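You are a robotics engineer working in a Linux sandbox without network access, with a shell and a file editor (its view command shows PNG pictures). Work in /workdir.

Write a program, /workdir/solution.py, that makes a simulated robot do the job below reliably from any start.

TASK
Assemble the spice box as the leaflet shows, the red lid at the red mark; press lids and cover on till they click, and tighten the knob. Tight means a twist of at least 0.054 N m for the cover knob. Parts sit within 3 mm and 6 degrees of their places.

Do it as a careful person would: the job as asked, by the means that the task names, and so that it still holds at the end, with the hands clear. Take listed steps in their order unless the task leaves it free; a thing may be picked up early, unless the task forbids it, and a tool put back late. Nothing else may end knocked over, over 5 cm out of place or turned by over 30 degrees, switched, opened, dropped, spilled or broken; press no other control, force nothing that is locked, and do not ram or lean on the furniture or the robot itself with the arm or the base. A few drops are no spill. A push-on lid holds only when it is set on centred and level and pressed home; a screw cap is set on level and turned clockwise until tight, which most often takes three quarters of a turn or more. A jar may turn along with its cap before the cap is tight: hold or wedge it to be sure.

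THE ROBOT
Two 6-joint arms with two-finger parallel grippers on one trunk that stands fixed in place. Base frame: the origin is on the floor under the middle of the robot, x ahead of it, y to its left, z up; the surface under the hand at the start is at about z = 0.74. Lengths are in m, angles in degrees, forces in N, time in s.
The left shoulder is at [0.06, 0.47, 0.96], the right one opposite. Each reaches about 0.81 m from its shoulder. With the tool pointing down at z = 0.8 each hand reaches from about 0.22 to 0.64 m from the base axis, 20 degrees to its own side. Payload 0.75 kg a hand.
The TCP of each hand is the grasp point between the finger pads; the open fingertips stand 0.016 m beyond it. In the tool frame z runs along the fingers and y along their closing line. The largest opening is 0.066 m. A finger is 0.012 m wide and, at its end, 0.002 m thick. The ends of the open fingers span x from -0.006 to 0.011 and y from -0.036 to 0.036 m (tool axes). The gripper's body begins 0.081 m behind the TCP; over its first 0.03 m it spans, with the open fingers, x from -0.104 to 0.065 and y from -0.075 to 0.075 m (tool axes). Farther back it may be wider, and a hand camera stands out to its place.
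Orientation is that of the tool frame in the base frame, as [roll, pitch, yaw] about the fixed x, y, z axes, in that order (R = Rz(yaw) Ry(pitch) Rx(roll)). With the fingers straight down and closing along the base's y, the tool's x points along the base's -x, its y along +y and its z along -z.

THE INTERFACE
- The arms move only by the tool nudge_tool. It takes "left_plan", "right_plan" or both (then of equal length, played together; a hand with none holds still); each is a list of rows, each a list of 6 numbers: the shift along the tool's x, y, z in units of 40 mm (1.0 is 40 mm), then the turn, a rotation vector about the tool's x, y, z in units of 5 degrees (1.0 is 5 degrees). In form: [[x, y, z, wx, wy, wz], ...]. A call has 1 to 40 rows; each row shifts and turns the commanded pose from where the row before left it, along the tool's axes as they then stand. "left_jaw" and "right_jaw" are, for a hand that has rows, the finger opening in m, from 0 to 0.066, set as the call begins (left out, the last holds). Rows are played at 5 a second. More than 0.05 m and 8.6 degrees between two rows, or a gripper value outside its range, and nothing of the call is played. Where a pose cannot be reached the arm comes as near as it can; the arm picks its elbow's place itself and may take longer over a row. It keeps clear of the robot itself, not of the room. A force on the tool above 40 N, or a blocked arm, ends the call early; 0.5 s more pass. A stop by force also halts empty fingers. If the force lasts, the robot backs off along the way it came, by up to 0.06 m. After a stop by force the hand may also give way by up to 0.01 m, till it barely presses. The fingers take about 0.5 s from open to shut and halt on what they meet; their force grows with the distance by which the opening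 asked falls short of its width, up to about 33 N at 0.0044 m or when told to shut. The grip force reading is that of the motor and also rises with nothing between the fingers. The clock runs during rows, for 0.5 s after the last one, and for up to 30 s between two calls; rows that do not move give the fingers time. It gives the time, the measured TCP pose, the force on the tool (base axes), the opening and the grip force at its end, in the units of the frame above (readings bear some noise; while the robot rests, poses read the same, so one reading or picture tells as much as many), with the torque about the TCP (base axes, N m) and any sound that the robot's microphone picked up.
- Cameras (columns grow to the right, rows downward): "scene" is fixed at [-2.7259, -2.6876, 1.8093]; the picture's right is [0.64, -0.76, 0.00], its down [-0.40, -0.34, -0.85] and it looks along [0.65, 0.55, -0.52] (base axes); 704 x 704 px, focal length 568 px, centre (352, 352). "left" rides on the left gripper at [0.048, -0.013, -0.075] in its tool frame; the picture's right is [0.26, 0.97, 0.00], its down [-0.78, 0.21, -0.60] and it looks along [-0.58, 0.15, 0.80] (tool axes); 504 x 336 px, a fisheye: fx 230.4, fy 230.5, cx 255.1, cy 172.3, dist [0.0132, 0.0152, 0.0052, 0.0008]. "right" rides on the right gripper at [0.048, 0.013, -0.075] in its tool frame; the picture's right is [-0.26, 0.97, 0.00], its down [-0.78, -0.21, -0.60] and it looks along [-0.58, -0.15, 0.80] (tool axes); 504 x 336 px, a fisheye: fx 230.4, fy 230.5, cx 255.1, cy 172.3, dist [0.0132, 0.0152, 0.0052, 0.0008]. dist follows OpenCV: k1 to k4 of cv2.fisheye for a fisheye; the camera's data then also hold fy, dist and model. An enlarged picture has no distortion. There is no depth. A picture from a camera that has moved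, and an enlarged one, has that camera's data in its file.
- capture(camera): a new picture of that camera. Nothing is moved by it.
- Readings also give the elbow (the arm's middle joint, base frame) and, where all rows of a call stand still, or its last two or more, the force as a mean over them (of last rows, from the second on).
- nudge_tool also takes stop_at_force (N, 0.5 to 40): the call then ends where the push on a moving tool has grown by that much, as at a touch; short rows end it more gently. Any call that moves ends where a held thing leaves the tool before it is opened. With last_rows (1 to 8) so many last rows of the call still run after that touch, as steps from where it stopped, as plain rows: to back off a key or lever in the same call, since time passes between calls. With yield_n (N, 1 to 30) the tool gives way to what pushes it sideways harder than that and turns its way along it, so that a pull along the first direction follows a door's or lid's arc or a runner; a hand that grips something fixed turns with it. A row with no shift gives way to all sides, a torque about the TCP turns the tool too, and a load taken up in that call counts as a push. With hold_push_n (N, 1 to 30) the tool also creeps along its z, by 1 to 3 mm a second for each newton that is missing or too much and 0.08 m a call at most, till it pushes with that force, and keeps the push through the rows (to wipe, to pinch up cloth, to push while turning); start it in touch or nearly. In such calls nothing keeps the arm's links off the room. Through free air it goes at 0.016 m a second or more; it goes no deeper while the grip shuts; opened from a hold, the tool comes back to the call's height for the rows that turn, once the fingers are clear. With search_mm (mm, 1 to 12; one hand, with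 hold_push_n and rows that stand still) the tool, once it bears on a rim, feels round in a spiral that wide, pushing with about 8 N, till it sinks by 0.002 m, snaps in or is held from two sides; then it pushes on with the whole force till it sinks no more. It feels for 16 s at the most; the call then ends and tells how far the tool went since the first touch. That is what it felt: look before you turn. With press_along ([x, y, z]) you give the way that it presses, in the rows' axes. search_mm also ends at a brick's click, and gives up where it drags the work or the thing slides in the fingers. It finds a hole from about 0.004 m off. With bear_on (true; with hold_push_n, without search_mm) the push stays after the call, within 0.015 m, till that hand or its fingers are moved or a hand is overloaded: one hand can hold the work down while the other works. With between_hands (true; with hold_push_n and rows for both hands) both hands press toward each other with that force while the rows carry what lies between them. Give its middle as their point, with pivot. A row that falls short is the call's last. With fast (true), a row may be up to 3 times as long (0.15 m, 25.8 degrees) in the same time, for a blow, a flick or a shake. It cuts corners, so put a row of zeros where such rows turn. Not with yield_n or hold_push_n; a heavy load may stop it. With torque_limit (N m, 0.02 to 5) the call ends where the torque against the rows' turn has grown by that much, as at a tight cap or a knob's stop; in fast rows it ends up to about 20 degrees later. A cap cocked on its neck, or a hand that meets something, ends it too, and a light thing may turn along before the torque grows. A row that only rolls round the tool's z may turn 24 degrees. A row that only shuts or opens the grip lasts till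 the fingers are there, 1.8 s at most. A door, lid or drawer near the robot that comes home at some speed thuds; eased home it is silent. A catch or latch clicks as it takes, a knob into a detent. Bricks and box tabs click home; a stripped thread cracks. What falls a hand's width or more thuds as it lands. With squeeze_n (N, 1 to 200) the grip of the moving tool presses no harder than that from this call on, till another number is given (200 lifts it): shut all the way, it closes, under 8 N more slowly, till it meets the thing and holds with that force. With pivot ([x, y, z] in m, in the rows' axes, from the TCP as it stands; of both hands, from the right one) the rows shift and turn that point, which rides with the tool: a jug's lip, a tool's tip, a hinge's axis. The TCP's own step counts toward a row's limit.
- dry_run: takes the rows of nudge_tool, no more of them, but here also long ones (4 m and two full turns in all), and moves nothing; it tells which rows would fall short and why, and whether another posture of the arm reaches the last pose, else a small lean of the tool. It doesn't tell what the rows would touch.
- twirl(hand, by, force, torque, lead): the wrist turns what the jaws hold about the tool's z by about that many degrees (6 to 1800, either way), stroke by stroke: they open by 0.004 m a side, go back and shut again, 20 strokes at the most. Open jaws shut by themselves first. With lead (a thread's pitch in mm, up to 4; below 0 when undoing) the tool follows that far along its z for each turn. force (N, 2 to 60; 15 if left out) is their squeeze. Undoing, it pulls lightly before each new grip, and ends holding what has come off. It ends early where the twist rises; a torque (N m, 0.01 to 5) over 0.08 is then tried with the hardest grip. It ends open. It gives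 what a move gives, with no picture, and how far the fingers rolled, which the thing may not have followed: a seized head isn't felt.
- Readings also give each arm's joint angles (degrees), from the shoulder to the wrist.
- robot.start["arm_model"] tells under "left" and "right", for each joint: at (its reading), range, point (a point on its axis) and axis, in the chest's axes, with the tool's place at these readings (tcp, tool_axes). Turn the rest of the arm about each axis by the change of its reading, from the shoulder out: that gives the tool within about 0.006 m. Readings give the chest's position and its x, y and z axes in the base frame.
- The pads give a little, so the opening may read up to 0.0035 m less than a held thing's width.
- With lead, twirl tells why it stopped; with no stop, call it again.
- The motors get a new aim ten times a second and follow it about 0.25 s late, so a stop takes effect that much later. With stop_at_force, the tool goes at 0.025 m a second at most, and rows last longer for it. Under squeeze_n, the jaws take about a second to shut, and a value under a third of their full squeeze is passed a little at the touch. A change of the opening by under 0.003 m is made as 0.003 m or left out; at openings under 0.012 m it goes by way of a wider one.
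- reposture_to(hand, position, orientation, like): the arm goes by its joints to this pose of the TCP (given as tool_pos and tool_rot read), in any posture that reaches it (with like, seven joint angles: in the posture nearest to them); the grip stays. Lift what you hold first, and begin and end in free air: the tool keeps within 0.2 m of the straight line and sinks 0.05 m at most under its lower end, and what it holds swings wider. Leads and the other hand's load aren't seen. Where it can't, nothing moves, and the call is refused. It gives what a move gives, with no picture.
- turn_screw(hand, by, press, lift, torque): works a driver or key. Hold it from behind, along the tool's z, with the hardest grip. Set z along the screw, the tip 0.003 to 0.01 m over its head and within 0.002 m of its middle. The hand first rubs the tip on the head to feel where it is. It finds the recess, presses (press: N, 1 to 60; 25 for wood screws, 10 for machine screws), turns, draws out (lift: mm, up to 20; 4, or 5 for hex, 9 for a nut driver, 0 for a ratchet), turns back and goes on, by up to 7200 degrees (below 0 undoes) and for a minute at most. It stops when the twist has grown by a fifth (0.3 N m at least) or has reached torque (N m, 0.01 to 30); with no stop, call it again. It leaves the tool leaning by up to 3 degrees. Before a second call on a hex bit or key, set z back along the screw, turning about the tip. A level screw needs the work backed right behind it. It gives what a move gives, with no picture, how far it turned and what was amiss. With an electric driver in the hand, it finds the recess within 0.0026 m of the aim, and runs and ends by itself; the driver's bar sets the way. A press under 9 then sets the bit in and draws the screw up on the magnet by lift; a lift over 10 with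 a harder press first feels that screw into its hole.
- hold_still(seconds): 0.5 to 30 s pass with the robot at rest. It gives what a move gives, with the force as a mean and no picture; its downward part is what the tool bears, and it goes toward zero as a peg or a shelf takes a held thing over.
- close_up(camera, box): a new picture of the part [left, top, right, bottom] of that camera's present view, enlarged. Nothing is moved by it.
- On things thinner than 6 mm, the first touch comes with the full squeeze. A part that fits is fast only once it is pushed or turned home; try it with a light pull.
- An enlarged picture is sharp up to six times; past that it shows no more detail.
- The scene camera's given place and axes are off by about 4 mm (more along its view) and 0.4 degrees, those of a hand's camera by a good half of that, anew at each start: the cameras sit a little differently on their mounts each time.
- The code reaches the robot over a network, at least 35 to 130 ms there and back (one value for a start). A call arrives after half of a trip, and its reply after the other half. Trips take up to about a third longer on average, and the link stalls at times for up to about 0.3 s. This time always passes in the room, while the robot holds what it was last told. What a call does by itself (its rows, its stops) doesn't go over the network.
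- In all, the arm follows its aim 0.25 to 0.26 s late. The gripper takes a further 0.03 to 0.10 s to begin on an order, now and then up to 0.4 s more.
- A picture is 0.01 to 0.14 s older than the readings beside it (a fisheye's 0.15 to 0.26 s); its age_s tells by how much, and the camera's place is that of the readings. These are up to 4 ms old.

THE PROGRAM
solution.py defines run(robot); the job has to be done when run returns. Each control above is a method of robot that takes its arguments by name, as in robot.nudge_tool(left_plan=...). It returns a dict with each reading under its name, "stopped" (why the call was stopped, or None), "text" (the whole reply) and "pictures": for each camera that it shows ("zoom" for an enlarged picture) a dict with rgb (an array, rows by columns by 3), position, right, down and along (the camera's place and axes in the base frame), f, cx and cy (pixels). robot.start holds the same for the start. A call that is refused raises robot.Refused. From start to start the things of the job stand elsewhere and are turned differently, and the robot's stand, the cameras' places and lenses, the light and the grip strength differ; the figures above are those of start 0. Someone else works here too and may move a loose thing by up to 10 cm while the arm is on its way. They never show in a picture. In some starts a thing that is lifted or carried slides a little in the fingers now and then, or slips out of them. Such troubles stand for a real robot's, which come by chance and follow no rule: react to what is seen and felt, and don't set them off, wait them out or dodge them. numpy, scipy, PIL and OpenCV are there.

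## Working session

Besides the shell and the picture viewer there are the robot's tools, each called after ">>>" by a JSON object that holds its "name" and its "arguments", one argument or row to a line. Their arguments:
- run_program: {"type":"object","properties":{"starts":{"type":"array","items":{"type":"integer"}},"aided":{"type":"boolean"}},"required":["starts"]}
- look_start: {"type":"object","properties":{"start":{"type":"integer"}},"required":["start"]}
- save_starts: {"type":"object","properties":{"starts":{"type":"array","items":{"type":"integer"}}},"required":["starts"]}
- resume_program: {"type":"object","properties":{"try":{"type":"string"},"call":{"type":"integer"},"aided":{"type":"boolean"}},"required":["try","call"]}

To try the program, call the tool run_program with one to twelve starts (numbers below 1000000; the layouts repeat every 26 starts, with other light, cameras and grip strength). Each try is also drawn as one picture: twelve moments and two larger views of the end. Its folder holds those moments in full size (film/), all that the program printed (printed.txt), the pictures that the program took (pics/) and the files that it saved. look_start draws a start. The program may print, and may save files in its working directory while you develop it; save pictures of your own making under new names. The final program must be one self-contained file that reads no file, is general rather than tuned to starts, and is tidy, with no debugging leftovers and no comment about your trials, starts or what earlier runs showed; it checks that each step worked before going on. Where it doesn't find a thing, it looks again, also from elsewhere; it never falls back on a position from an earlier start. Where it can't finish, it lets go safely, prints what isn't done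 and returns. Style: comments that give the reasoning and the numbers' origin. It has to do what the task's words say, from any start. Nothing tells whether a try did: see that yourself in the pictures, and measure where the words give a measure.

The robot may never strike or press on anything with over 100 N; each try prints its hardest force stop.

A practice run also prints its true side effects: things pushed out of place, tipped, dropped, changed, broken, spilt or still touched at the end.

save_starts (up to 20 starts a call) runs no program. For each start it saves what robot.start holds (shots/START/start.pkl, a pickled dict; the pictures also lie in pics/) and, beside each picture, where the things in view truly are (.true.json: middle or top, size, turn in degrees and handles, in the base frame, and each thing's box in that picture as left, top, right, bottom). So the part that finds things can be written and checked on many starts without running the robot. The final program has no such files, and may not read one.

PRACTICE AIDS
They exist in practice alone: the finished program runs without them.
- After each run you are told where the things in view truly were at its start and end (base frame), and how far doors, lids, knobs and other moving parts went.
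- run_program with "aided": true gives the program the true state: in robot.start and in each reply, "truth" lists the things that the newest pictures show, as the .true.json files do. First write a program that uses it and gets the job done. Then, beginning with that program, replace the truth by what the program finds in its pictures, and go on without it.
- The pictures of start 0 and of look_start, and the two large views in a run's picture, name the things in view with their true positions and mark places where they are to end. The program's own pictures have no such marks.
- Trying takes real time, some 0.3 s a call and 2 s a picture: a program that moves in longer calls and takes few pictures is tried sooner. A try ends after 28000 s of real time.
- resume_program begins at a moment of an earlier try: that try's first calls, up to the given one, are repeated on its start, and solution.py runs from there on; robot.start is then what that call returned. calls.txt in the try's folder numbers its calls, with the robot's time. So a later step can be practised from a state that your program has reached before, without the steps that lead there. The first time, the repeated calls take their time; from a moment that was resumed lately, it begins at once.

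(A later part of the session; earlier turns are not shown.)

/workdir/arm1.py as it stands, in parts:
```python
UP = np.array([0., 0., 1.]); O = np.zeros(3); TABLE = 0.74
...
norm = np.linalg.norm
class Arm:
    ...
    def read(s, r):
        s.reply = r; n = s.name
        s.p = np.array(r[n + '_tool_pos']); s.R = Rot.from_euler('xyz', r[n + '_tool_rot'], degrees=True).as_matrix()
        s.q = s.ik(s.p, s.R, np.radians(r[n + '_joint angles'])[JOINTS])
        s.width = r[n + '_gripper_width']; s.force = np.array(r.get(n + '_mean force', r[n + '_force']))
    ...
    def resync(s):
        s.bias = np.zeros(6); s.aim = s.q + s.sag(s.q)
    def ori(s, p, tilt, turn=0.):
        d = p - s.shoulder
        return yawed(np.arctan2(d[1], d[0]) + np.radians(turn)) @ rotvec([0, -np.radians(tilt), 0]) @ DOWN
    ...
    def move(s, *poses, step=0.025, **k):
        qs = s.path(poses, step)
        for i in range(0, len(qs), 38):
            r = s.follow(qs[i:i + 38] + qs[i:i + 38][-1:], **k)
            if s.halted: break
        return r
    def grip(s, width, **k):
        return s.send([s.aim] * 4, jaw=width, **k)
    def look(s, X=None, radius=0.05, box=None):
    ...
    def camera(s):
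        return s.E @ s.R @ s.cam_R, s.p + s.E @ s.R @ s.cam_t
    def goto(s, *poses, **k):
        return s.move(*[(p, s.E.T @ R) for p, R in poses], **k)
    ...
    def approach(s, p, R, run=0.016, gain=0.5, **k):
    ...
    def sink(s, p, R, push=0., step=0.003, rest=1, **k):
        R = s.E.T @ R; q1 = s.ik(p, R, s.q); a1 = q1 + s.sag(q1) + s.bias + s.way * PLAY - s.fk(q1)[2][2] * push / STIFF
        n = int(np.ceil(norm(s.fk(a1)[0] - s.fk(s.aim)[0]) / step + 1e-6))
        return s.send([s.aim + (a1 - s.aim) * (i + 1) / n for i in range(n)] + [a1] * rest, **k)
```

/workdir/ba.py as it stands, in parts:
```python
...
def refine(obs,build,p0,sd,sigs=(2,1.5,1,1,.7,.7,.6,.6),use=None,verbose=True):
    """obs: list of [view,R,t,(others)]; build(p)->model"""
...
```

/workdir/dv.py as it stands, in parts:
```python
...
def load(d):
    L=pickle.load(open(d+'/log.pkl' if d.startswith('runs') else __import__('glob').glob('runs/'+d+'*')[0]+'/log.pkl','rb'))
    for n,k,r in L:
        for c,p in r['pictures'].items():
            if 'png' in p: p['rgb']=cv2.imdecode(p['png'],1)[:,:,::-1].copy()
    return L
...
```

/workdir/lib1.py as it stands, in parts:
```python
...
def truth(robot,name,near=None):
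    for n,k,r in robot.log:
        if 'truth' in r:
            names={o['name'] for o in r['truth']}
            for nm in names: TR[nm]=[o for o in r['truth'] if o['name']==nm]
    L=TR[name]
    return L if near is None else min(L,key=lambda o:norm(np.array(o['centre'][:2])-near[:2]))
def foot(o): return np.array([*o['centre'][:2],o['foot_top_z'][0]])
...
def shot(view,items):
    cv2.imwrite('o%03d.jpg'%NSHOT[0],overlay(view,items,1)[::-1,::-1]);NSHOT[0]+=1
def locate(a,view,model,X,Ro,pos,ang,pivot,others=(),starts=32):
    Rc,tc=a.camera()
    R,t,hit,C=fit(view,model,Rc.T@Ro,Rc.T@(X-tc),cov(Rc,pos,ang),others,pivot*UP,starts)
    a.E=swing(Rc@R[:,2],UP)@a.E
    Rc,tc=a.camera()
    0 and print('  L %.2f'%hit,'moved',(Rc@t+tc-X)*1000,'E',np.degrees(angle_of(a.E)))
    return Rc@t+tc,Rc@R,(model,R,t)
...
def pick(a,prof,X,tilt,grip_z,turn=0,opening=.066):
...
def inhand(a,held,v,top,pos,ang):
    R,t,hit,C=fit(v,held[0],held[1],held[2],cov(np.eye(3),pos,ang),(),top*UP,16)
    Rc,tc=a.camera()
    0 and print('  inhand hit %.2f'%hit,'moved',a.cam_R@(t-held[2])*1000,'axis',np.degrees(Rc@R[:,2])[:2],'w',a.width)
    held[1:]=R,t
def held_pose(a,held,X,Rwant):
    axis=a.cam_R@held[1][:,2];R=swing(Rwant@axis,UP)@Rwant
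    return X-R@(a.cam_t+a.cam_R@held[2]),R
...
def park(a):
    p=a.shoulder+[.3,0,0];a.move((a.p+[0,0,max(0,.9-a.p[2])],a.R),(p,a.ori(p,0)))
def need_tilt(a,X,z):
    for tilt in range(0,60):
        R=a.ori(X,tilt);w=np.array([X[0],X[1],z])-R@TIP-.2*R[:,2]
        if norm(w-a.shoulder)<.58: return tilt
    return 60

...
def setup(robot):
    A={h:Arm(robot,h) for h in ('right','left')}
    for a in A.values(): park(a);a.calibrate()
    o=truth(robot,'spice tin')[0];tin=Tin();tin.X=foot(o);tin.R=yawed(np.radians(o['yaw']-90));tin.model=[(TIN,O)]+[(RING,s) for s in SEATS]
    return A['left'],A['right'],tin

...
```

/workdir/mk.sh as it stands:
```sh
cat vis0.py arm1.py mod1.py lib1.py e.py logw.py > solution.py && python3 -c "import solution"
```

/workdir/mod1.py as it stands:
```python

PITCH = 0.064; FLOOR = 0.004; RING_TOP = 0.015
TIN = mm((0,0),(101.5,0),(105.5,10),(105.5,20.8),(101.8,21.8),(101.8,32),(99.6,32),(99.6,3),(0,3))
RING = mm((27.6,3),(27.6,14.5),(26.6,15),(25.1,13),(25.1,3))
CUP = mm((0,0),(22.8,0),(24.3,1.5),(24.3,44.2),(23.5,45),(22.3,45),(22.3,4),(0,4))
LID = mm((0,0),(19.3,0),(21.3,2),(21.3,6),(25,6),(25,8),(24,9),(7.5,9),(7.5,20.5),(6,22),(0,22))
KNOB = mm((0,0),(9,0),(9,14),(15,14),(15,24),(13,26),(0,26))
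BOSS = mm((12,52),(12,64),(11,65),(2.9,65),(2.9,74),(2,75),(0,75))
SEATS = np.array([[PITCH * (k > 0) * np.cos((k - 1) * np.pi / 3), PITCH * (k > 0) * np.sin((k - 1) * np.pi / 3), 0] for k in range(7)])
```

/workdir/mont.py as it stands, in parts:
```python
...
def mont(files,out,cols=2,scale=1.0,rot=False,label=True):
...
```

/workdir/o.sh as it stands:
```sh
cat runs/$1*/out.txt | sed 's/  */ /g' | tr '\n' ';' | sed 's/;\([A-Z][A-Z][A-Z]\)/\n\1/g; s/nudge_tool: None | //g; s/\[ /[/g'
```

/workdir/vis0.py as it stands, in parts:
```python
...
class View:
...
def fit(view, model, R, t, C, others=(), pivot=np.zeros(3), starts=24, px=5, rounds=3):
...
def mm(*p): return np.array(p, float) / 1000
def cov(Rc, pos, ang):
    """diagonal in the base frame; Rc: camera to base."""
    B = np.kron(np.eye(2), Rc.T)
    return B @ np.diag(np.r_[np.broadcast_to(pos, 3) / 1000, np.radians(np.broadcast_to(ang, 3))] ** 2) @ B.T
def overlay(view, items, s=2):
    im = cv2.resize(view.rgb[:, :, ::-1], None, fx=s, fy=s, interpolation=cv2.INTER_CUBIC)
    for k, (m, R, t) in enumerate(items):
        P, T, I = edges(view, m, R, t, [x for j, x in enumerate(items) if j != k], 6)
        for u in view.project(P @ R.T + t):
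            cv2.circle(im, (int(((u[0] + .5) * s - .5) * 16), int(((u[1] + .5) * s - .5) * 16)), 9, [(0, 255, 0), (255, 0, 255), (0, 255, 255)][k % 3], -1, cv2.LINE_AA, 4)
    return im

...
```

View /workdir/v/a.jpg

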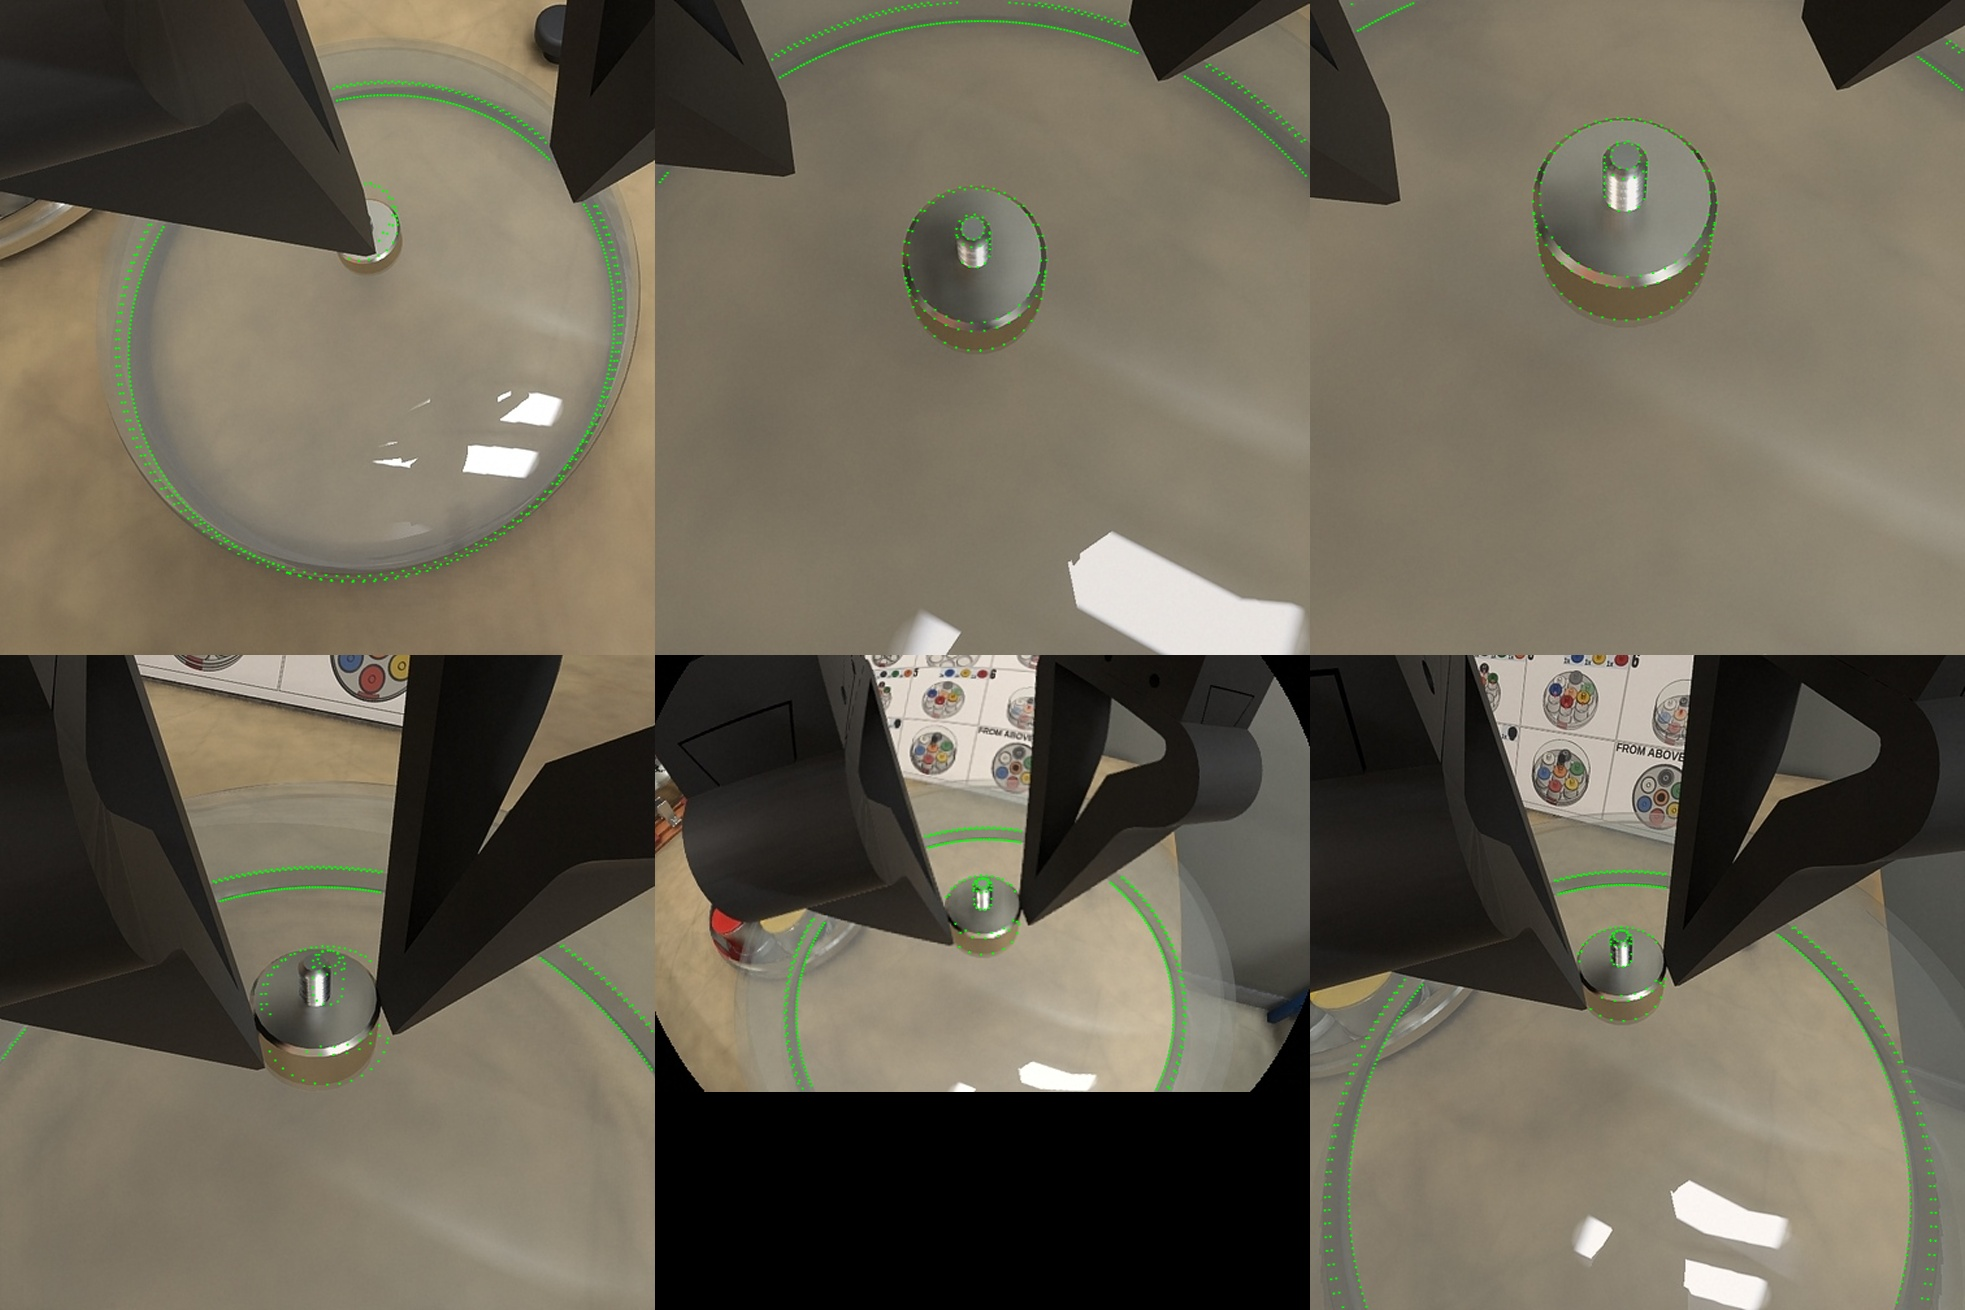

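```bash
cd /workdir && cat > t14.py <<'E'
from ba import *
exec(open('arm1.py').read().split('class Arm')[0]);exec(open('mod1.py').read())
L=load('017')
def V(n,thr=70):
    p=list(L[n][2]['pictures'].values())[0];v=View(p)
    g=cv2.GaussianBlur(v.rgb,(0,0),1);dark=(g.max(-1)<thr)&(np.ptp(g,axis=-1)<25)
    dark=cv2.morphologyEx(dark.astype(np.uint8),cv2.MORPH_OPEN,np.ones((19,19),np.uint8))
    v.mask=cv2.dilate(dark,np.ones((7,7),np.uint8))==0
    return v
def build(p):
    rb,z0,z1,ch,rs,ro,h=p
    return [(mm((rb,z0),(rb,z1-ch),(rb-ch,z1),(rs,z1),(rs,74),(rs-.9,75),(0,75)),O),(mm((ro,0),(ro,h)),O)]
p=[13.1,52.3,64.8,1,2.9,105.5,10]
obs=[]
if __name__=='__main__':
  for n,X in ((351,[.386,-.227,.74]),(353,[.386,-.227,.74]),(357,[.382,-.229,.758]),(359,[.382,-.229,.827]),(360,[.382,-.229,.827])):
    v=V(n);X=np.array(X)
    R,t,hit,C=fit(v,build(p)[:1],v.R.T,v.R.T@(X-v.t),cov(v.R,4,1),(),.06*UP,64)
    R,t,hit2,C=fit(v,build(p),R,t,cov(v.R,.5,2),(),.06*UP,64)
    print(n,hit,hit2,v.R@t+v.t,np.degrees(v.R@R[:,2]));obs.append([v,R,t])
  p,obs=refine(obs,build,p,[1,3,2,.5,.3,.3,2])
  for v,R,t in obs: print(v.R@t+v.t,np.degrees(v.R@R[:,2]))
  # knob
  def bk(p):
    rs,z1,rh,z2,z3,rt=p
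    return [(mm((0,0),(rs,0),(rs,z1),(rh,z2),(rh,z3),(rt,26),(0,26)),O)]
  pk=[9,12,15,16,24,13];ob2=[]
  for n in (8,10,14,18,20):
    r=[x for nm,k,x in L[:n] if 'right_tool_pos' in x][-1]
    v=V(n,0);X=np.array([.543,-.269,.74]) if n<12 else np.array(r['right_tool_pos'])+[0,0,-.031]
    R,t,hit,C=fit(v,bk(pk),v.R.T,v.R.T@(X-v.t),cov(v.R,5,2),(),.02*UP,64);print(n,hit,v.R@t+v.t);ob2.append([v,R,t])
  from mont import mont
  mont([overlay(o[0],[(build(p),o[1],o[2])],1)[::-1,::-1] for o in obs[2:]]+[overlay(o[0],[(bk(pk),o[1],o[2])],1)[::-1,::-1] for o in ob2],'v/a.jpg',4)
E
python3 t14.py
```

```text
351 0.743386692729963 0.45590465559291005 [ 0.3859 -0.2289  0.7405] [-0.455  -0.7673 57.2888]
353 0.7804345163106415 0.7128336750447376 [ 0.3865 -0.2297  0.7409] [-0.7806  0.0435 57.2904]
357 0.6823262749867706 0.6511548495172326 [ 0.3799 -0.2302  0.7566] [ 0.4229  0.6021 57.2911]
359 0.687134563647459 0.5616144795514756 [ 0.3816 -0.2289  0.8268] [-0.9947 -0.4555 57.2853]
360 0.7234661802151546 0.5593241576754218 [ 0.3821 -0.2286  0.8268] [-1.2413 -0.4985 57.2802]
[ 13.2   52.28  64.77   1.05   2.88 105.68  10.76] 
 sd [0.09 0.22 0.12 0.03 0.04 0.29 0.11] hit 0.563 {0: 0.69, 1: 0.79, 2: 0.73, 3: 0.62, 4: 0.45, 5: 0.59, 1000: 0.57, 1001: 0.33}
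[ 0.3862 -0.2289  0.7398] [-0.4969 -0.6928 57.2894]
[ 0.387  -0.2296  0.7402] [-0.8745  0.0512 57.2891]
[ 0.38   -0.2302  0.7562] [ 0.606   0.6518 57.2889]
[ 0.3818 -0.2289  0.8263] [-0.8089 -0.373  57.2889]
[ 0.3822 -0.2286  0.8263] [-1.0173 -0.3935 57.2854]
8 0.5414877537449112 [ 0.5423 -0.2727  0.7407]
10 0.43591303022116556 [ 0.5421 -0.2718  0.7414]
14 0.5029711255573606 [ 0.5407 -0.2684  0.7573]
18 0.19820184077692019 [ 0.4164 -0.1198  0.9559]
20 0.3825677585763147 [ 0.4158 -0.1203  0.9675]
```

View /workdir/v/a.jpg

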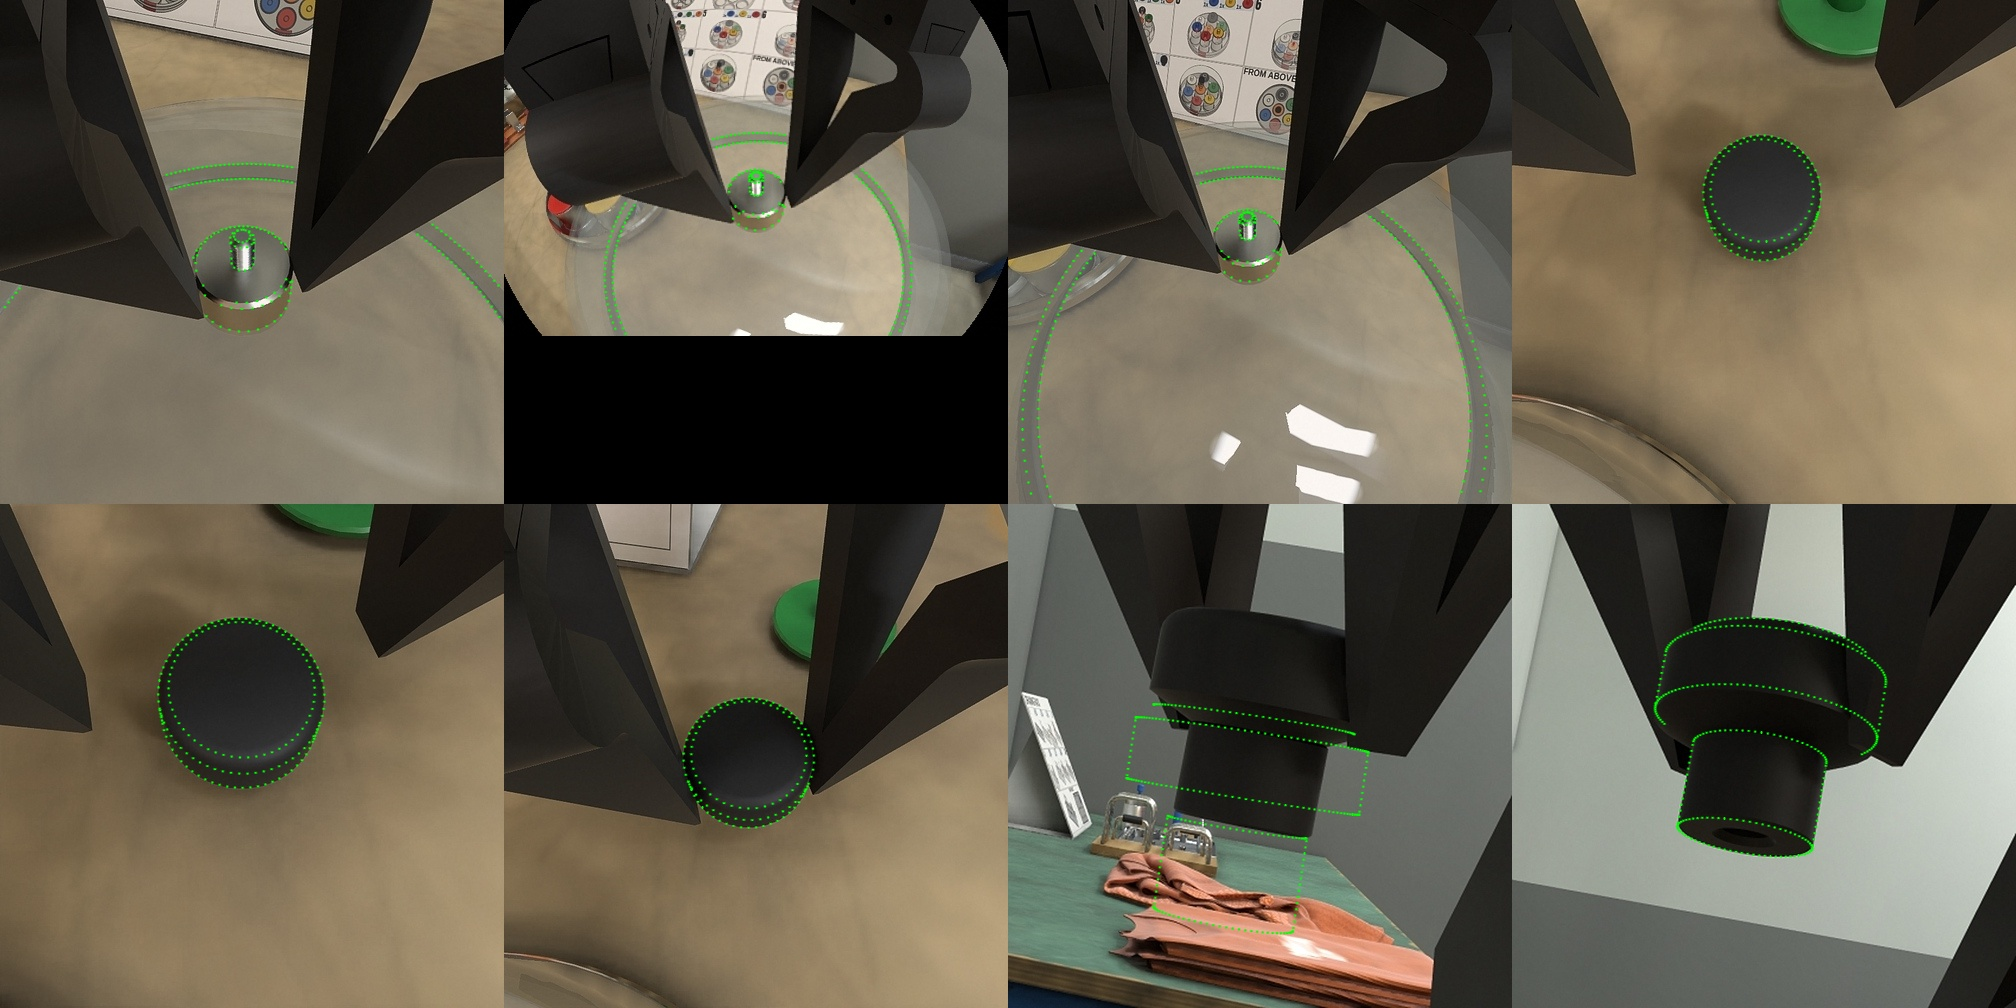

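```bash
cd /workdir && python3 - <<'E'
import json,glob,numpy as np,pickle
for s in range(13):
    T={}
    for f in glob.glob('shots/%d/pics/*.true.json'%s):
        for o in json.load(open(f)): T[(o['name'],tuple(o['centre']))]=o
    st=pickle.load(open('shots/%d/start.pkl'%s,'rb'))
    ch=np.array(st['chest position'])
    sh=[ch+st['arm_model'][h]['point'][1] for h in ('left','right')]
    g=lambda n:[np.array(k[1]) for k in T if k[0]==n]
    d=lambda X,z:[round(float(np.linalg.norm(np.r_[X[:2],z+.2]-x)),3) for x in sh]
    tin=g('spice tin')[0];kn=[k for k in T if 'knob' in k[0]]
    print(s,'tin',tin[:2],d(tin,.86),'cover',g('clear cover')[0][:2],'knob',[(k[0],k[1][:2],d(np.array(k[1]),.77)) for k in kn],{k[0] for k in T if not any(w in k[0] for w in('cup','tin','cover'))})
E
```

```text
Traceback (most recent call last):
  File "<stdin>", line 5, in <module>
TypeError: string indices must be integers, not 'str'
```

```bash
cd /workdir && python3 - <<'E'
import json,glob,numpy as np,pickle
for s in range(13):
    T={}
    for f in glob.glob('shots/%d/pics/*.true.json'%s):
        J=json.load(open(f))
        for o in J['things']: T[(o['name'],tuple(o['centre']))]=o
    st=pickle.load(open('shots/%d/start.pkl'%s,'rb'))
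    ch=np.array(st['chest position'])
    sh=[ch+st['arm_model'][h]['point'][1] for h in ('left','right')]
    g=lambda n:[np.array(k[1]) for k in T if k[0]==n]
    d=lambda X,z:[round(float(np.linalg.norm(np.r_[X[:2],z+.2]-x)),3) for x in sh]
    tin=g('spice tin')[0];kn=[k for k in T if 'knob' in k[0]]
    print(s,'tin',tin[:2],d(tin,.86),'cover',g('clear cover')[0][:2],'knob',[(k[0],k[1][:2],d(np.array(k[1]),.77)) for k in kn],{k[0] for k in T if not any(w in k[0] for w in('cup','tin','cover'))})
print(st['arm_model']['right']['range'])
E
```

```text
0 tin [0.406 0.014] [0.581, 0.603] cover [ 0.386 -0.227] knob [] set()
1 tin [0.391 0.001] [0.583, 0.584] cover [ 0.405 -0.245] knob [('cover knob', (0.603, -0.219), [0.877, 0.598])] {'drum handle'}
2 tin [ 0.445 -0.04 ] [0.647, 0.586] cover [ 0.398 -0.32 ] knob [] set()
3 tin [ 0.458 -0.044] [0.658, 0.592] cover [ 0.409 -0.304] knob [] set()
4 tin [0.411 0.069] [0.542, 0.651] cover [ 0.405 -0.186] knob [('cover knob', (0.699, -0.159), [0.897, 0.711])] {'drum handle'}
5 tin [0.43  0.048] [0.57, 0.644] cover [ 0.399 -0.192] knob [] set()
6 tin [ 0.395 -0.09 ] [0.66, 0.516] cover [ 0.38  -0.335] knob [] set()
7 tin [0.388 0.009] [0.575, 0.589] cover [ 0.401 -0.234] knob [] set()
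8 tin [0.421 0.063] [0.553, 0.652] cover [ 0.408 -0.196] knob [('cover knob', (0.581, -0.273), [0.907, 0.557])] set()
9 tin [ 0.445 -0.04 ] [0.647, 0.586] cover [ 0.397 -0.285] knob [] set()
10 tin [ 0.441 -0.042] [0.646, 0.582] cover [ 0.435 -0.279] knob [('cover knob', (0.606, -0.388), [1.017, 0.552])] set()
11 tin [0.412 0.022] [0.579, 0.613] cover [ 0.416 -0.234] knob [] set()
12 tin [ 0.449 -0.049] [0.656, 0.582] cover [ 0.402 -0.289] knob [] set()
[[-175.0, 175.0], [-104.0, 70.0], [0.0, 0.0], [2.0, 178.0], [-175.0, 175.0], [-105.0, 126.0], [-175.0, 175.0]]
```

```bash
cd /workdir && python3 - <<'E'
s=open('mod1.py').read()
s=s.replace("KNOB = mm((0,0),(9,0),(9,14),(15,14),(15,24),(13,26),(0,26))","KNOB = mm((0,0),(9,0),(9,12),(15,15),(15,24),(13,26),(0,26))")
s=s.replace("BOSS = mm((12,52),(12,64),(11,65),(2.9,65),(2.9,74),(2,75),(0,75))","BOSS = mm((13.2,52.3),(13.2,63.7),(12.15,64.8),(2.9,64.8),(2.9,74),(2,75),(0,75))\nBAND = mm((105.6,0),(105.6,10.5))")
open('mod1.py','w').write(s)
E
cat > e.py <<'E'
def cover_inhand(a,held,v,pos,ang):
    held[0]=[(BOSS,O)];inhand(a,held,v,.06,pos,ang)
    held[0]=[(BOSS,O),(BAND,O)];inhand(a,held,v,.06,.4,ang)
def put_cover(a,tin):
    X=foot(truth(a.robot,'clear cover')[0]);tilt=max(need_tilt(a,X,.80),need_tilt(a,tin.X,.82));print('COVER',X,tilt)
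    held=pick(a,BOSS,X,tilt,.055,opening=.05)
    cover_inhand(a,held,a.look(a.p-.04*UP,.14),1,2)
    S=tin.X
    def see(i):
        v=a.look(tin.X+.03*UP,.16);cover_inhand(a,held,v,1,1)
        tin.X,tin.R,it=locate(a,v,tin.model,tin.X,tin.R,4 if i==0 else 1.5,1.5 if i==0 else .7,.02,[held],starts=24 if i==0 else 6);shot(v,[it,held])
        Rc,tc=a.camera();rel=Rc@held[2]+tc-tin.X;print(' rel',rel*1000,'axis',np.degrees(Rc@held[1][:,2])[:2]);return rel
    for i in range(6):
        pose=held_pose(a,held,tin.X+(.075 if i==0 else .037)*UP,a.ori(tin.X,tilt))
        if i==0: a.goto((a.p+[0,0,max(0,pose[0][2]+.02-a.p[2])],a.E@a.R),(pose[0]+.02*UP,pose[1]),pose)
        else: a.approach(*pose,.016,gain=.8 if i==1 else .4)
        rel=see(i)
        if i and norm(rel[:2])<.001: break
    pose=held_pose(a,held,tin.X+.022*UP,a.ori(tin.X,tilt))
    for push in (0,8,18,28,38):
        r=a.sink(*pose,push,rest=3);print('push',push,'err',(a.p-pose[0])*1000,'F',a.force);see(1)
        if 'snap' in r['text'] or r['stopped']: break
    if not r['stopped']: a.sink(*pose)
    a.grip(.045);a.goto((a.p+.06*UP,a.E@a.R),step=.01)
    v=a.look(tin.X+.03*UP,.16)
    tin.X,tin.R,it=locate(a,v,tin.model,tin.X,tin.R,2,1,.02);Rc,tc=a.camera()
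    c=[0,Rc.T,Rc.T@(tin.X+.022*UP-tc)];cover_inhand(a,c,v,2,1);shot(v,[it,c]);print('cover on tin',(Rc@c[2]+tc-tin.X)*1000)
    return Rc@c[2]+tc
def put_knob(a,C):
    global TIP
    X=foot(truth(a.robot,'cover knob')[0]);print('KNOB',X)
    TIP=np.array([0,0,.0164])
    held=pick(a,KNOB,X,0,.015,opening=.05)
    print(' knob in tool',(a.cam_t+a.cam_R@held[2])*1000,np.degrees(a.cam_R@held[1][:,2]))
    m=[(BOSS,O)]
    def see(i,C):
        v=a.look(C+.085*UP,.045);inhand(a,held,v,.026,1,.3)
        C,_,it=locate(a,v,m,C,np.eye(3),4 if i==0 else 1.5,1 if i==0 else .5,.065,[held],starts=24 if i==0 else 6);shot(v,[it,held])
        Rc,tc=a.camera();rel=Rc@held[2]+tc-C;print(' rel',rel*1000,'axis',np.degrees(Rc@held[1][:,2])[:2]);return C,rel
    for i in range(7):
        pose=held_pose(a,held,C+(.105 if i==0 else .079)*UP,a.ori(C,0))
        if i==0: a.goto((a.p+[0,0,max(0,pose[0][2]+.02-a.p[2])],a.E@a.R),(pose[0]+.02*UP,pose[1]),pose)
        else: a.approach(*pose,.016,gain=.8 if i==1 else .4)
        C,rel=see(i,C)
        if i and norm(rel[:2])<.0007: break
    for z,push in ((.074,0),(.070,0),(.070,5)):
        pose=held_pose(a,held,C+z*UP,a.ori(C,0));a.sink(*pose,push,rest=3);print('push',z,push,'err',(a.p-pose[0])*1000,'F',a.force);C,rel=see(1,C)
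    for i in range(3):
        r=a.robot.twirl(hand=a.name,by=360 if i==0 else 1800,torque=.1,lead=1);a.read(r);a.resync();print(r['text']);C,rel=see(1,C)
        if r['stopped']: break
    a.grip(.05);a.goto((a.p+.06*UP,a.E@a.R),step=.01);C,rel=see(1,C)
def run(robot):
    a,b,tin=setup(robot)
    C=put_cover(b,tin)
    put_knob(b,C)
    park(b)
E
sh mk.sh
```

```text
(no output)
```

>>> {"name": "run_program", "arguments": {
  "starts": [10],
  "aided": true
}}

```text
start 10: the program ran to its end; ended at 31 s after 22 calls; force stops 0; side effects: none; picture: runs/018_start10/film.png
truly, at the start (base frame, m): spice tin middle [0.441, -0.042, 0.756], turned -90.0 degrees; spice cup middle [0.319, 0.109, 0.762], turned -89.0 degrees; spice cup middle [0.335, 0.196, 0.762], turned -72.0 degrees; spice cup middle [0.478, 0.222, 0.762], turned -116.0 degrees; spice cup middle [0.448, 0.138, 0.762], turned -73.0 degrees; spice cup middle [0.533, 0.121, 0.762], turned 10.0 degrees; spice cup middle [0.47, 0.323, 0.762], turned 123.0 degrees; spice cup middle [0.363, 0.295, 0.762], turned 10.0 degrees; red cup lid middle [0.642, -0.139, 0.751], turned -79.0 degrees; green cup lid middle [0.729, -0.336, 0.751], turned 88.0 degrees; black cup lid middle [0.602, -0.033, 0.751], turned -80.0 degrees; white cup lid middle [0.615, 0.323, 0.751], turned -54.0 degrees; blue cup lid middle [0.617, 0.036, 0.751], turned -90.0 degrees; orange cup lid middle [0.639, -0.238, 0.751], turned 27.0 degrees; clear cover middle [0.435, -0.279, 0.777], turned -92.0 degrees; cover knob middle [0.606, -0.388, 0.753], turned 147.0 degrees
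truly, at the end (base frame, m): spice tin middle [0.441, -0.042, 0.756], turned -90.0 degrees; spice cup middle [0.319, 0.109, 0.762], turned -89.0 degrees; spice cup middle [0.335, 0.196, 0.762], turned -72.0 degrees; spice cup middle [0.478, 0.222, 0.762], turned -116.0 degrees; spice cup middle [0.448, 0.138, 0.762], turned -73.0 degrees; spice cup middle [0.533, 0.121, 0.762], turned 10.0 degrees; spice cup middle [0.47, 0.323, 0.762], turned 123.0 degrees; spice cup middle [0.363, 0.295, 0.762], turned 10.0 degrees; red cup lid middle [0.642, -0.139, 0.751], turned -79.0 degrees; yellow cup lid middle [0.643, 0.123, 0.751], turned -103.0 degrees; green cup lid middle [0.729, -0.336, 0.751], turned 88.0 degrees; black cup lid middle [0.602, -0.033, 0.751], turned -80.0 degrees; white cup lid middle [0.615, 0.323, 0.751], turned -54.0 degrees; orange cup lid middle [0.639, -0.238, 0.751], turned 27.0 degrees; clear cover middle [0.356, -0.272, 0.777], turned -92.0 degrees; cover knob middle [0.606, -0.388, 0.753], turned 147.0 degrees
olution.py", line 492, in run
    C=put_cover(b,tin)
  File "solution.py", line 454, in put_cover
    else: a.approach(*pose,.016,gain=.8 if i==1 else .4)
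          ~~~~~~~~~~^^^^^^^^^^^^^^^^^^^^^^^^^^^^^^^^^^^^
  File "solution.py", line 311, in approach
    qs = [s.ik(p + run * f * UP, R, s.q) for f in np.linspace(1, 0, n + 1)]
          ~~~~^^^^^^^^^^^^^^^^^^^^^^^^^^
  File "solution.py", line 227, in ik
    raise ValueError('out of reach %s' % p)
ValueError: out of reach [ 0.44 -0.04  0.86]

 f in np.linspace(1, 0, n + 1)]
          ~~~~^^^^^^^^^^^^^^^^^^^^^^^^^^
  File "solution.py", line 227, in ik
    raise ValueError('out of reach %s' % p)
ValueError: out of reach [ 0.44 -0.04  0.86]
```

```bash
cd /workdir && sh o.sh 018 | cut -c1-700; echo; python3 - <<'E'
from dv import *
L=load('018')
for i,(n,k,r) in enumerate(L):
    c=[o['centre'] for o in r.get('truth',[]) if o['name']=='clear cover']
    print(i,n,r.get('clock'),r.get('right_tool_pos'),c)
E
```

```text
right mount [-1.38 1.47 0.30] 1.0;left mount [1.41 0.98 0.78] 0.8809523809523809
COVER [0.43 -0.28 0.74] 1; pick err [-0.15 0.47 -0.13]; gripped 0.0 25.5; rel [9.33 0.31 91.10] axis [-0.99 0.32]; rel [-1.89 0.26 24.24] axis [-2.45 1.20]; rel [-1.32 -0.60 28.65] axis [-1.79 -2.60]; rel [-0.68 2.96 33.44] axis [0.30 -1.78];Traceback (most recent call last):; File "solution.py", line 525, in run; try: _run(L); ~~~~^^^; File "solution.py", line 492, in run; C=put_cover(b,tin); File "solution.py", line 454, in put_cover; else: a.approach(*pose,.016,gain=.8 if i==1 else .4); ~~~~~~~~~~^^^^^^^^^^^^^^^^^^^^^^^^^^^^^^^^^^^^; File "solution.py", line 311, in approach; qs = [s.ik(p + run * f * UP, R, s.q) for f in np.linspace(1, 0, n + 1)]; ~~~~^^^^^^^^^^^^^^^^^^^^^^^^^^; File "sol

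0 start 0.0 [0.3406, -0.0886, 0.9974] [[0.435, -0.279, 0.777]]
1 nudge_tool 4.2 [0.3596, -0.4694, 0.9611] [[0.435, -0.279, 0.777]]
2 close_up None None [[0.435, -0.279, 0.777]]
3 nudge_tool 6.8 [0.3592, -0.4695, 0.961] [[0.435, -0.279, 0.777]]
4 close_up None None [[0.435, -0.279, 0.777]]
5 nudge_tool 10.1 [0.4379, -0.2789, 0.8639] [[0.377, -0.274, 0.777]]
6 close_up None None [[0.377, -0.274, 0.777]]
7 nudge_tool 12.6 [0.4333, -0.2777, 0.8392] [[0.356, -0.272, 0.777]]
8 close_up None None [[0.356, -0.272, 0.777]]
9 nudge_tool 14.7 [0.4319, -0.2775, 0.8112] [[0.356, -0.272, 0.777]]
10 nudge_tool 16.4 [0.4315, -0.2768, 0.8105] [[0.356, -0.272, 0.777]]
11 nudge_tool 17.8 [0.4297, -0.2772, 0.8303] [[0.356, -0.272, 0.777]]
12 close_up None None [[0.356, -0.272, 0.777]]
13 nudge_tool 19.3 [0.4295, -0.2778, 0.9002] [[0.356, -0.272, 0.777]]
14 close_up None None [[0.356, -0.272, 0.777]]
15 nudge_tool 22.6 [0.4423, -0.0355, 0.8978] [[0.356, -0.272, 0.777]]
16 close_up None None [[0.356, -0.272, 0.777]]
17 nudge_tool 25.2 [0.4339, -0.0401, 0.8327] [[0.356, -0.272, 0.777]]
18 close_up None None [[0.356, -0.272, 0.777]]
19 nudge_tool 27.9 [0.4368, -0.0451, 0.8383] [[0.356, -0.272, 0.777]]
20 close_up None None [[0.356, -0.272, 0.777]]
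21 nudge_tool 30.6 [0.441, -0.0416, 0.843] [[0.356, -0.272, 0.777]]
22 close_up None None [[0.356, -0.272, 0.777]]
```

View /workdir/runs/018_start10/film.png

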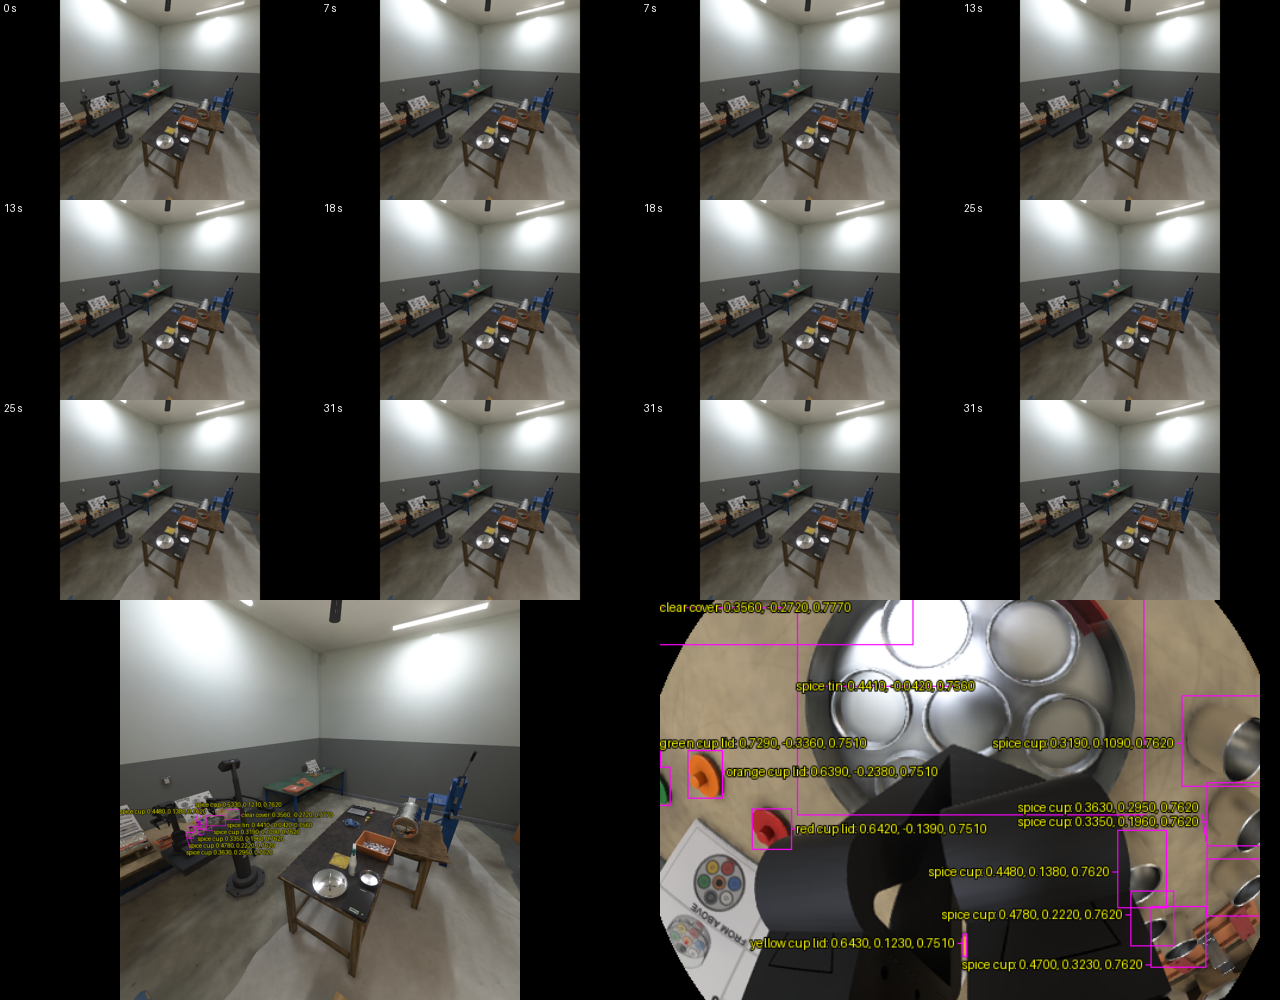

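```bash
cd /workdir && python3 - <<'E'
s=open('e.py').read()
s=s.replace("    held=pick(a,BOSS,X,tilt,.055,opening=.05)","    p=X+.13*UP;a.move((p,a.ori(p,0)));a.robot.hold_still(seconds=1);a.look();X=foot(truth(a.robot,'clear cover')[0])\n    held=pick(a,BOSS,X,tilt,.055,opening=.05)")
open('e.py','w').write(s)
E
sh mk.sh
```

```text
(no output)
```

>>> {"name": "run_program", "arguments": {
  "starts": [10],
  "aided": true
}}

```text
start 10: the program ran to its end; ended at 184 s after 62 calls; force stops 0; side effects: none; picture: runs/019_start10/film.png
truly, at the start (base frame, m): spice tin middle [0.441, -0.042, 0.756], turned -90.0 degrees; spice cup middle [0.319, 0.109, 0.762], turned -89.0 degrees; spice cup middle [0.335, 0.196, 0.762], turned -72.0 degrees; spice cup middle [0.478, 0.222, 0.762], turned -116.0 degrees; spice cup middle [0.448, 0.138, 0.762], turned -73.0 degrees; spice cup middle [0.533, 0.121, 0.762], turned 10.0 degrees; spice cup middle [0.47, 0.323, 0.762], turned 123.0 degrees; spice cup middle [0.363, 0.295, 0.762], turned 10.0 degrees; red cup lid middle [0.642, -0.139, 0.751], turned -79.0 degrees; green cup lid middle [0.729, -0.336, 0.751], turned 88.0 degrees; black cup lid middle [0.602, -0.033, 0.751], turned -80.0 degrees; white cup lid middle [0.615, 0.323, 0.751], turned -54.0 degrees; blue cup lid middle [0.617, 0.036, 0.751], turned -90.0 degrees; orange cup lid middle [0.639, -0.238, 0.751], turned 27.0 degrees; clear cover middle [0.435, -0.279, 0.777], turned -92.0 degrees; cover knob middle [0.606, -0.388, 0.753], turned 147.0 degrees
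truly, at the end (base frame, m): spice tin middle [0.439, -0.041, 0.756], turned -93.0 degrees; spice cup middle [0.319, 0.109, 0.762], turned -89.0 degrees; spice cup middle [0.335, 0.196, 0.762], turned -72.0 degrees; spice cup middle [0.478, 0.222, 0.762], turned -116.0 degrees; spice cup middle [0.448, 0.138, 0.762], turned -73.0 degrees; spice cup middle [0.533, 0.121, 0.762], turned 10.0 degrees; spice cup middle [0.47, 0.323, 0.762], turned 123.0 degrees; spice cup middle [0.363, 0.295, 0.762], turned 10.0 degrees; red cup lid middle [0.642, -0.139, 0.751], turned -79.0 degrees; yellow cup lid middle [0.643, 0.123, 0.751], turned -103.0 degrees; green cup lid middle [0.729, -0.336, 0.751], turned 88.0 degrees; black cup lid middle [0.602, -0.033, 0.751], turned -80.0 degrees; white cup lid middle [0.615, 0.323, 0.751], turned -54.0 degrees; orange cup lid middle [0.639, -0.238, 0.751], turned 27.0 degrees; clear cover middle [0.439, -0.041, 0.798], turned -75.0 degrees; cover knob middle [0.439, -0.041, 0.843], turned -173.0 degrees
0, 0.0, 1.0]]
fingers rolled: 0.0
strokes: 2
stopped: the twist at the wrist rose to the torque asked for
 rel [  3.08   2.94  49.66] axis [ 2.22  1.44]
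 rel [  2.06  -0.00 107.09] axis [ 2.57  1.94]
```

```bash
cd /workdir && sh o.sh 019 | cut -c1-6000
```

```text
right mount [-1.19 1.51 0.32] 1.0;left mount [1.48 0.89 0.77] 0.8928571428571429
COVER [0.43 -0.28 0.74] 1; pick err [-0.88 0.20 0.03]; gripped 0.025 33.2; rel [-0.70 6.50 78.97] axis [-3.45 -0.01]; rel [4.17 -2.47 35.33] axis [1.42 -0.62]; rel [0.30 -0.34 36.60] axis [0.60 0.21];push 0 err [0.54 0.11 -0.03] F [1.38 0.80 3.79]; rel [-0.16 -0.02 21.76] axis [0.24 -0.06];push 8 err [0.44 0.21 -0.23] F [-0.35 -0.75 8.41]; rel [-0.32 0.16 21.64] axis [0.13 0.08]; #28 heard: snap;push 18 err [0.54 -0.09 -1.13] F [-0.17 -0.55 13.79]; rel [-0.39 -0.45 20.29] axis [0.65 0.44];cover on tin [0.21 -0.35 20.28]
KNOB [0.61 -0.39 0.74]; pick err [0.28 2.14 -0.55]; gripped 0.0281 32.6; knob in tool [1.21 -0.03 28.03] [-3.91 0.05 -57.16]; rel [0.74 2.36 120.66] axis [-2.80 0.31]; rel [4.90 -0.11 83.85] axis [-0.22 -0.01]; rel [-0.09 -0.12 76.03] axis [0.95 0.86];push 0.074 0 err [0.38 -0.09 1.96] F [1.45 -0.51 12.50]; rel [-0.25 -0.26 72.06] axis [0.01 -0.06];push 0.07 0 err [-0.24 -0.30 2.06] F [0.75 -0.47 12.51]; rel [-0.43 -0.43 72.17] axis [0.10 -0.11];push 0.07 5 err [-0.28 -0.49 2.07] F [0.01 -1.62 15.18]; rel [-0.53 -0.44 72.26] axis [-0.10 -0.18]; #55 twirl: None | fingers rolled: 360.0 / strokes: 6;clock: 117.8;left_tool_pos: [0.359, 0.4707, 0.9614];left_tool_rot: [180.0, 0.5, 180.0];left_force: [0.1, -0.5, 0.2];left_mean force: [0.04, 0.02, -0.19];left_wrist_torque: [-0.03, 0.01, 0.03];left_gripper_width: 0.066;left_grasp_force: 0.1;left_joint angles: [-0.1, -8.2, 0.0, 118.6, 0.0, 69.2, -0.1];left_elbow: [0.0759, 0.47, 1.265];right_tool_pos: [0.4386, -0.0451, 0.8509];right_tool_rot: [178.7, -6.4, 89.9];right_force: [-0.4, -1.6, 0.5];right_mean force: [-0.51, -0.81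, 0.05];right_wrist_torque: [0.03, -0.02, 0.02];right_gripper_width: 0.0442;right_grasp_force: 0.2;right_joint angles: [47.1, 46.5, 0.0, 57.7, 3.7, 70.2, 136.1];right_elbow: [0.236, -0.281, 1.1231];chest position: [0.0, -0.0001, 0.96];chest axes: [[1.0, 0.0, 0.0], [0.0, 1.0, 0.0], [0.0, 0.0, 1.0]];fingers rolled: 360.0;strokes: 6; rel [1.81 2.59 64.56] axis [-4.85 -10.44]; #57 twirl: the twist at the wrist rose to the torque asked for | fingers rolled: 0.0 / strokes: 2 / stopped: the twist at the wrist rose to the torque asked for;clock: 175.6;left_tool_pos: [0.359, 0.4707, 0.9615];left_tool_rot: [180.0, 0.5, 180.0];left_force: [-0.7, -0.1, -0.1];left_mean force: [-0.09, 0.06, -0.02];left_wrist_torque: [0.05, -0.03, 0.03];left_gripper_width: 0.066;left_grasp_force: 0.1;left_joint angles: [-0.1, -8.3, 0.0, 118.6, 0.0, 69.2, -0.1];left_elbow: [0.0759, 0.47, 1.265];right_tool_pos: [0.4414, -0.0412, 0.8381];right_tool_rot: [175.7, 5.6, -137.2];right_force: [1.9, 0.9, -0.6];right_mean force: [1.79, 1.68, -0.21];right_wrist_torque: [0.02, 0.05, -0.03];right_gripper_width: 0.0653;right_grasp_force: 0.0;right_joint angles: [47.0, 48.3, 0.0, 56.8, 4.1, 69.0, 2.7];right_elbow: [0.2398, -0.277, 1.115];chest position: [0.0, -0.0001, 0.96];chest axes: [[1.0, 0.0, 0.0], [0.0, 1.0, 0.0], [0.0, 0.0, 1.0]];fingers rolled: 0.0;strokes: 2;stopped: the twist at the wrist rose to the torque asked for; rel [3.08 2.94 49.66] axis [2.22 1.44]; rel [2.06 -0.00 107.09] axis [2.57 1.94];
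```

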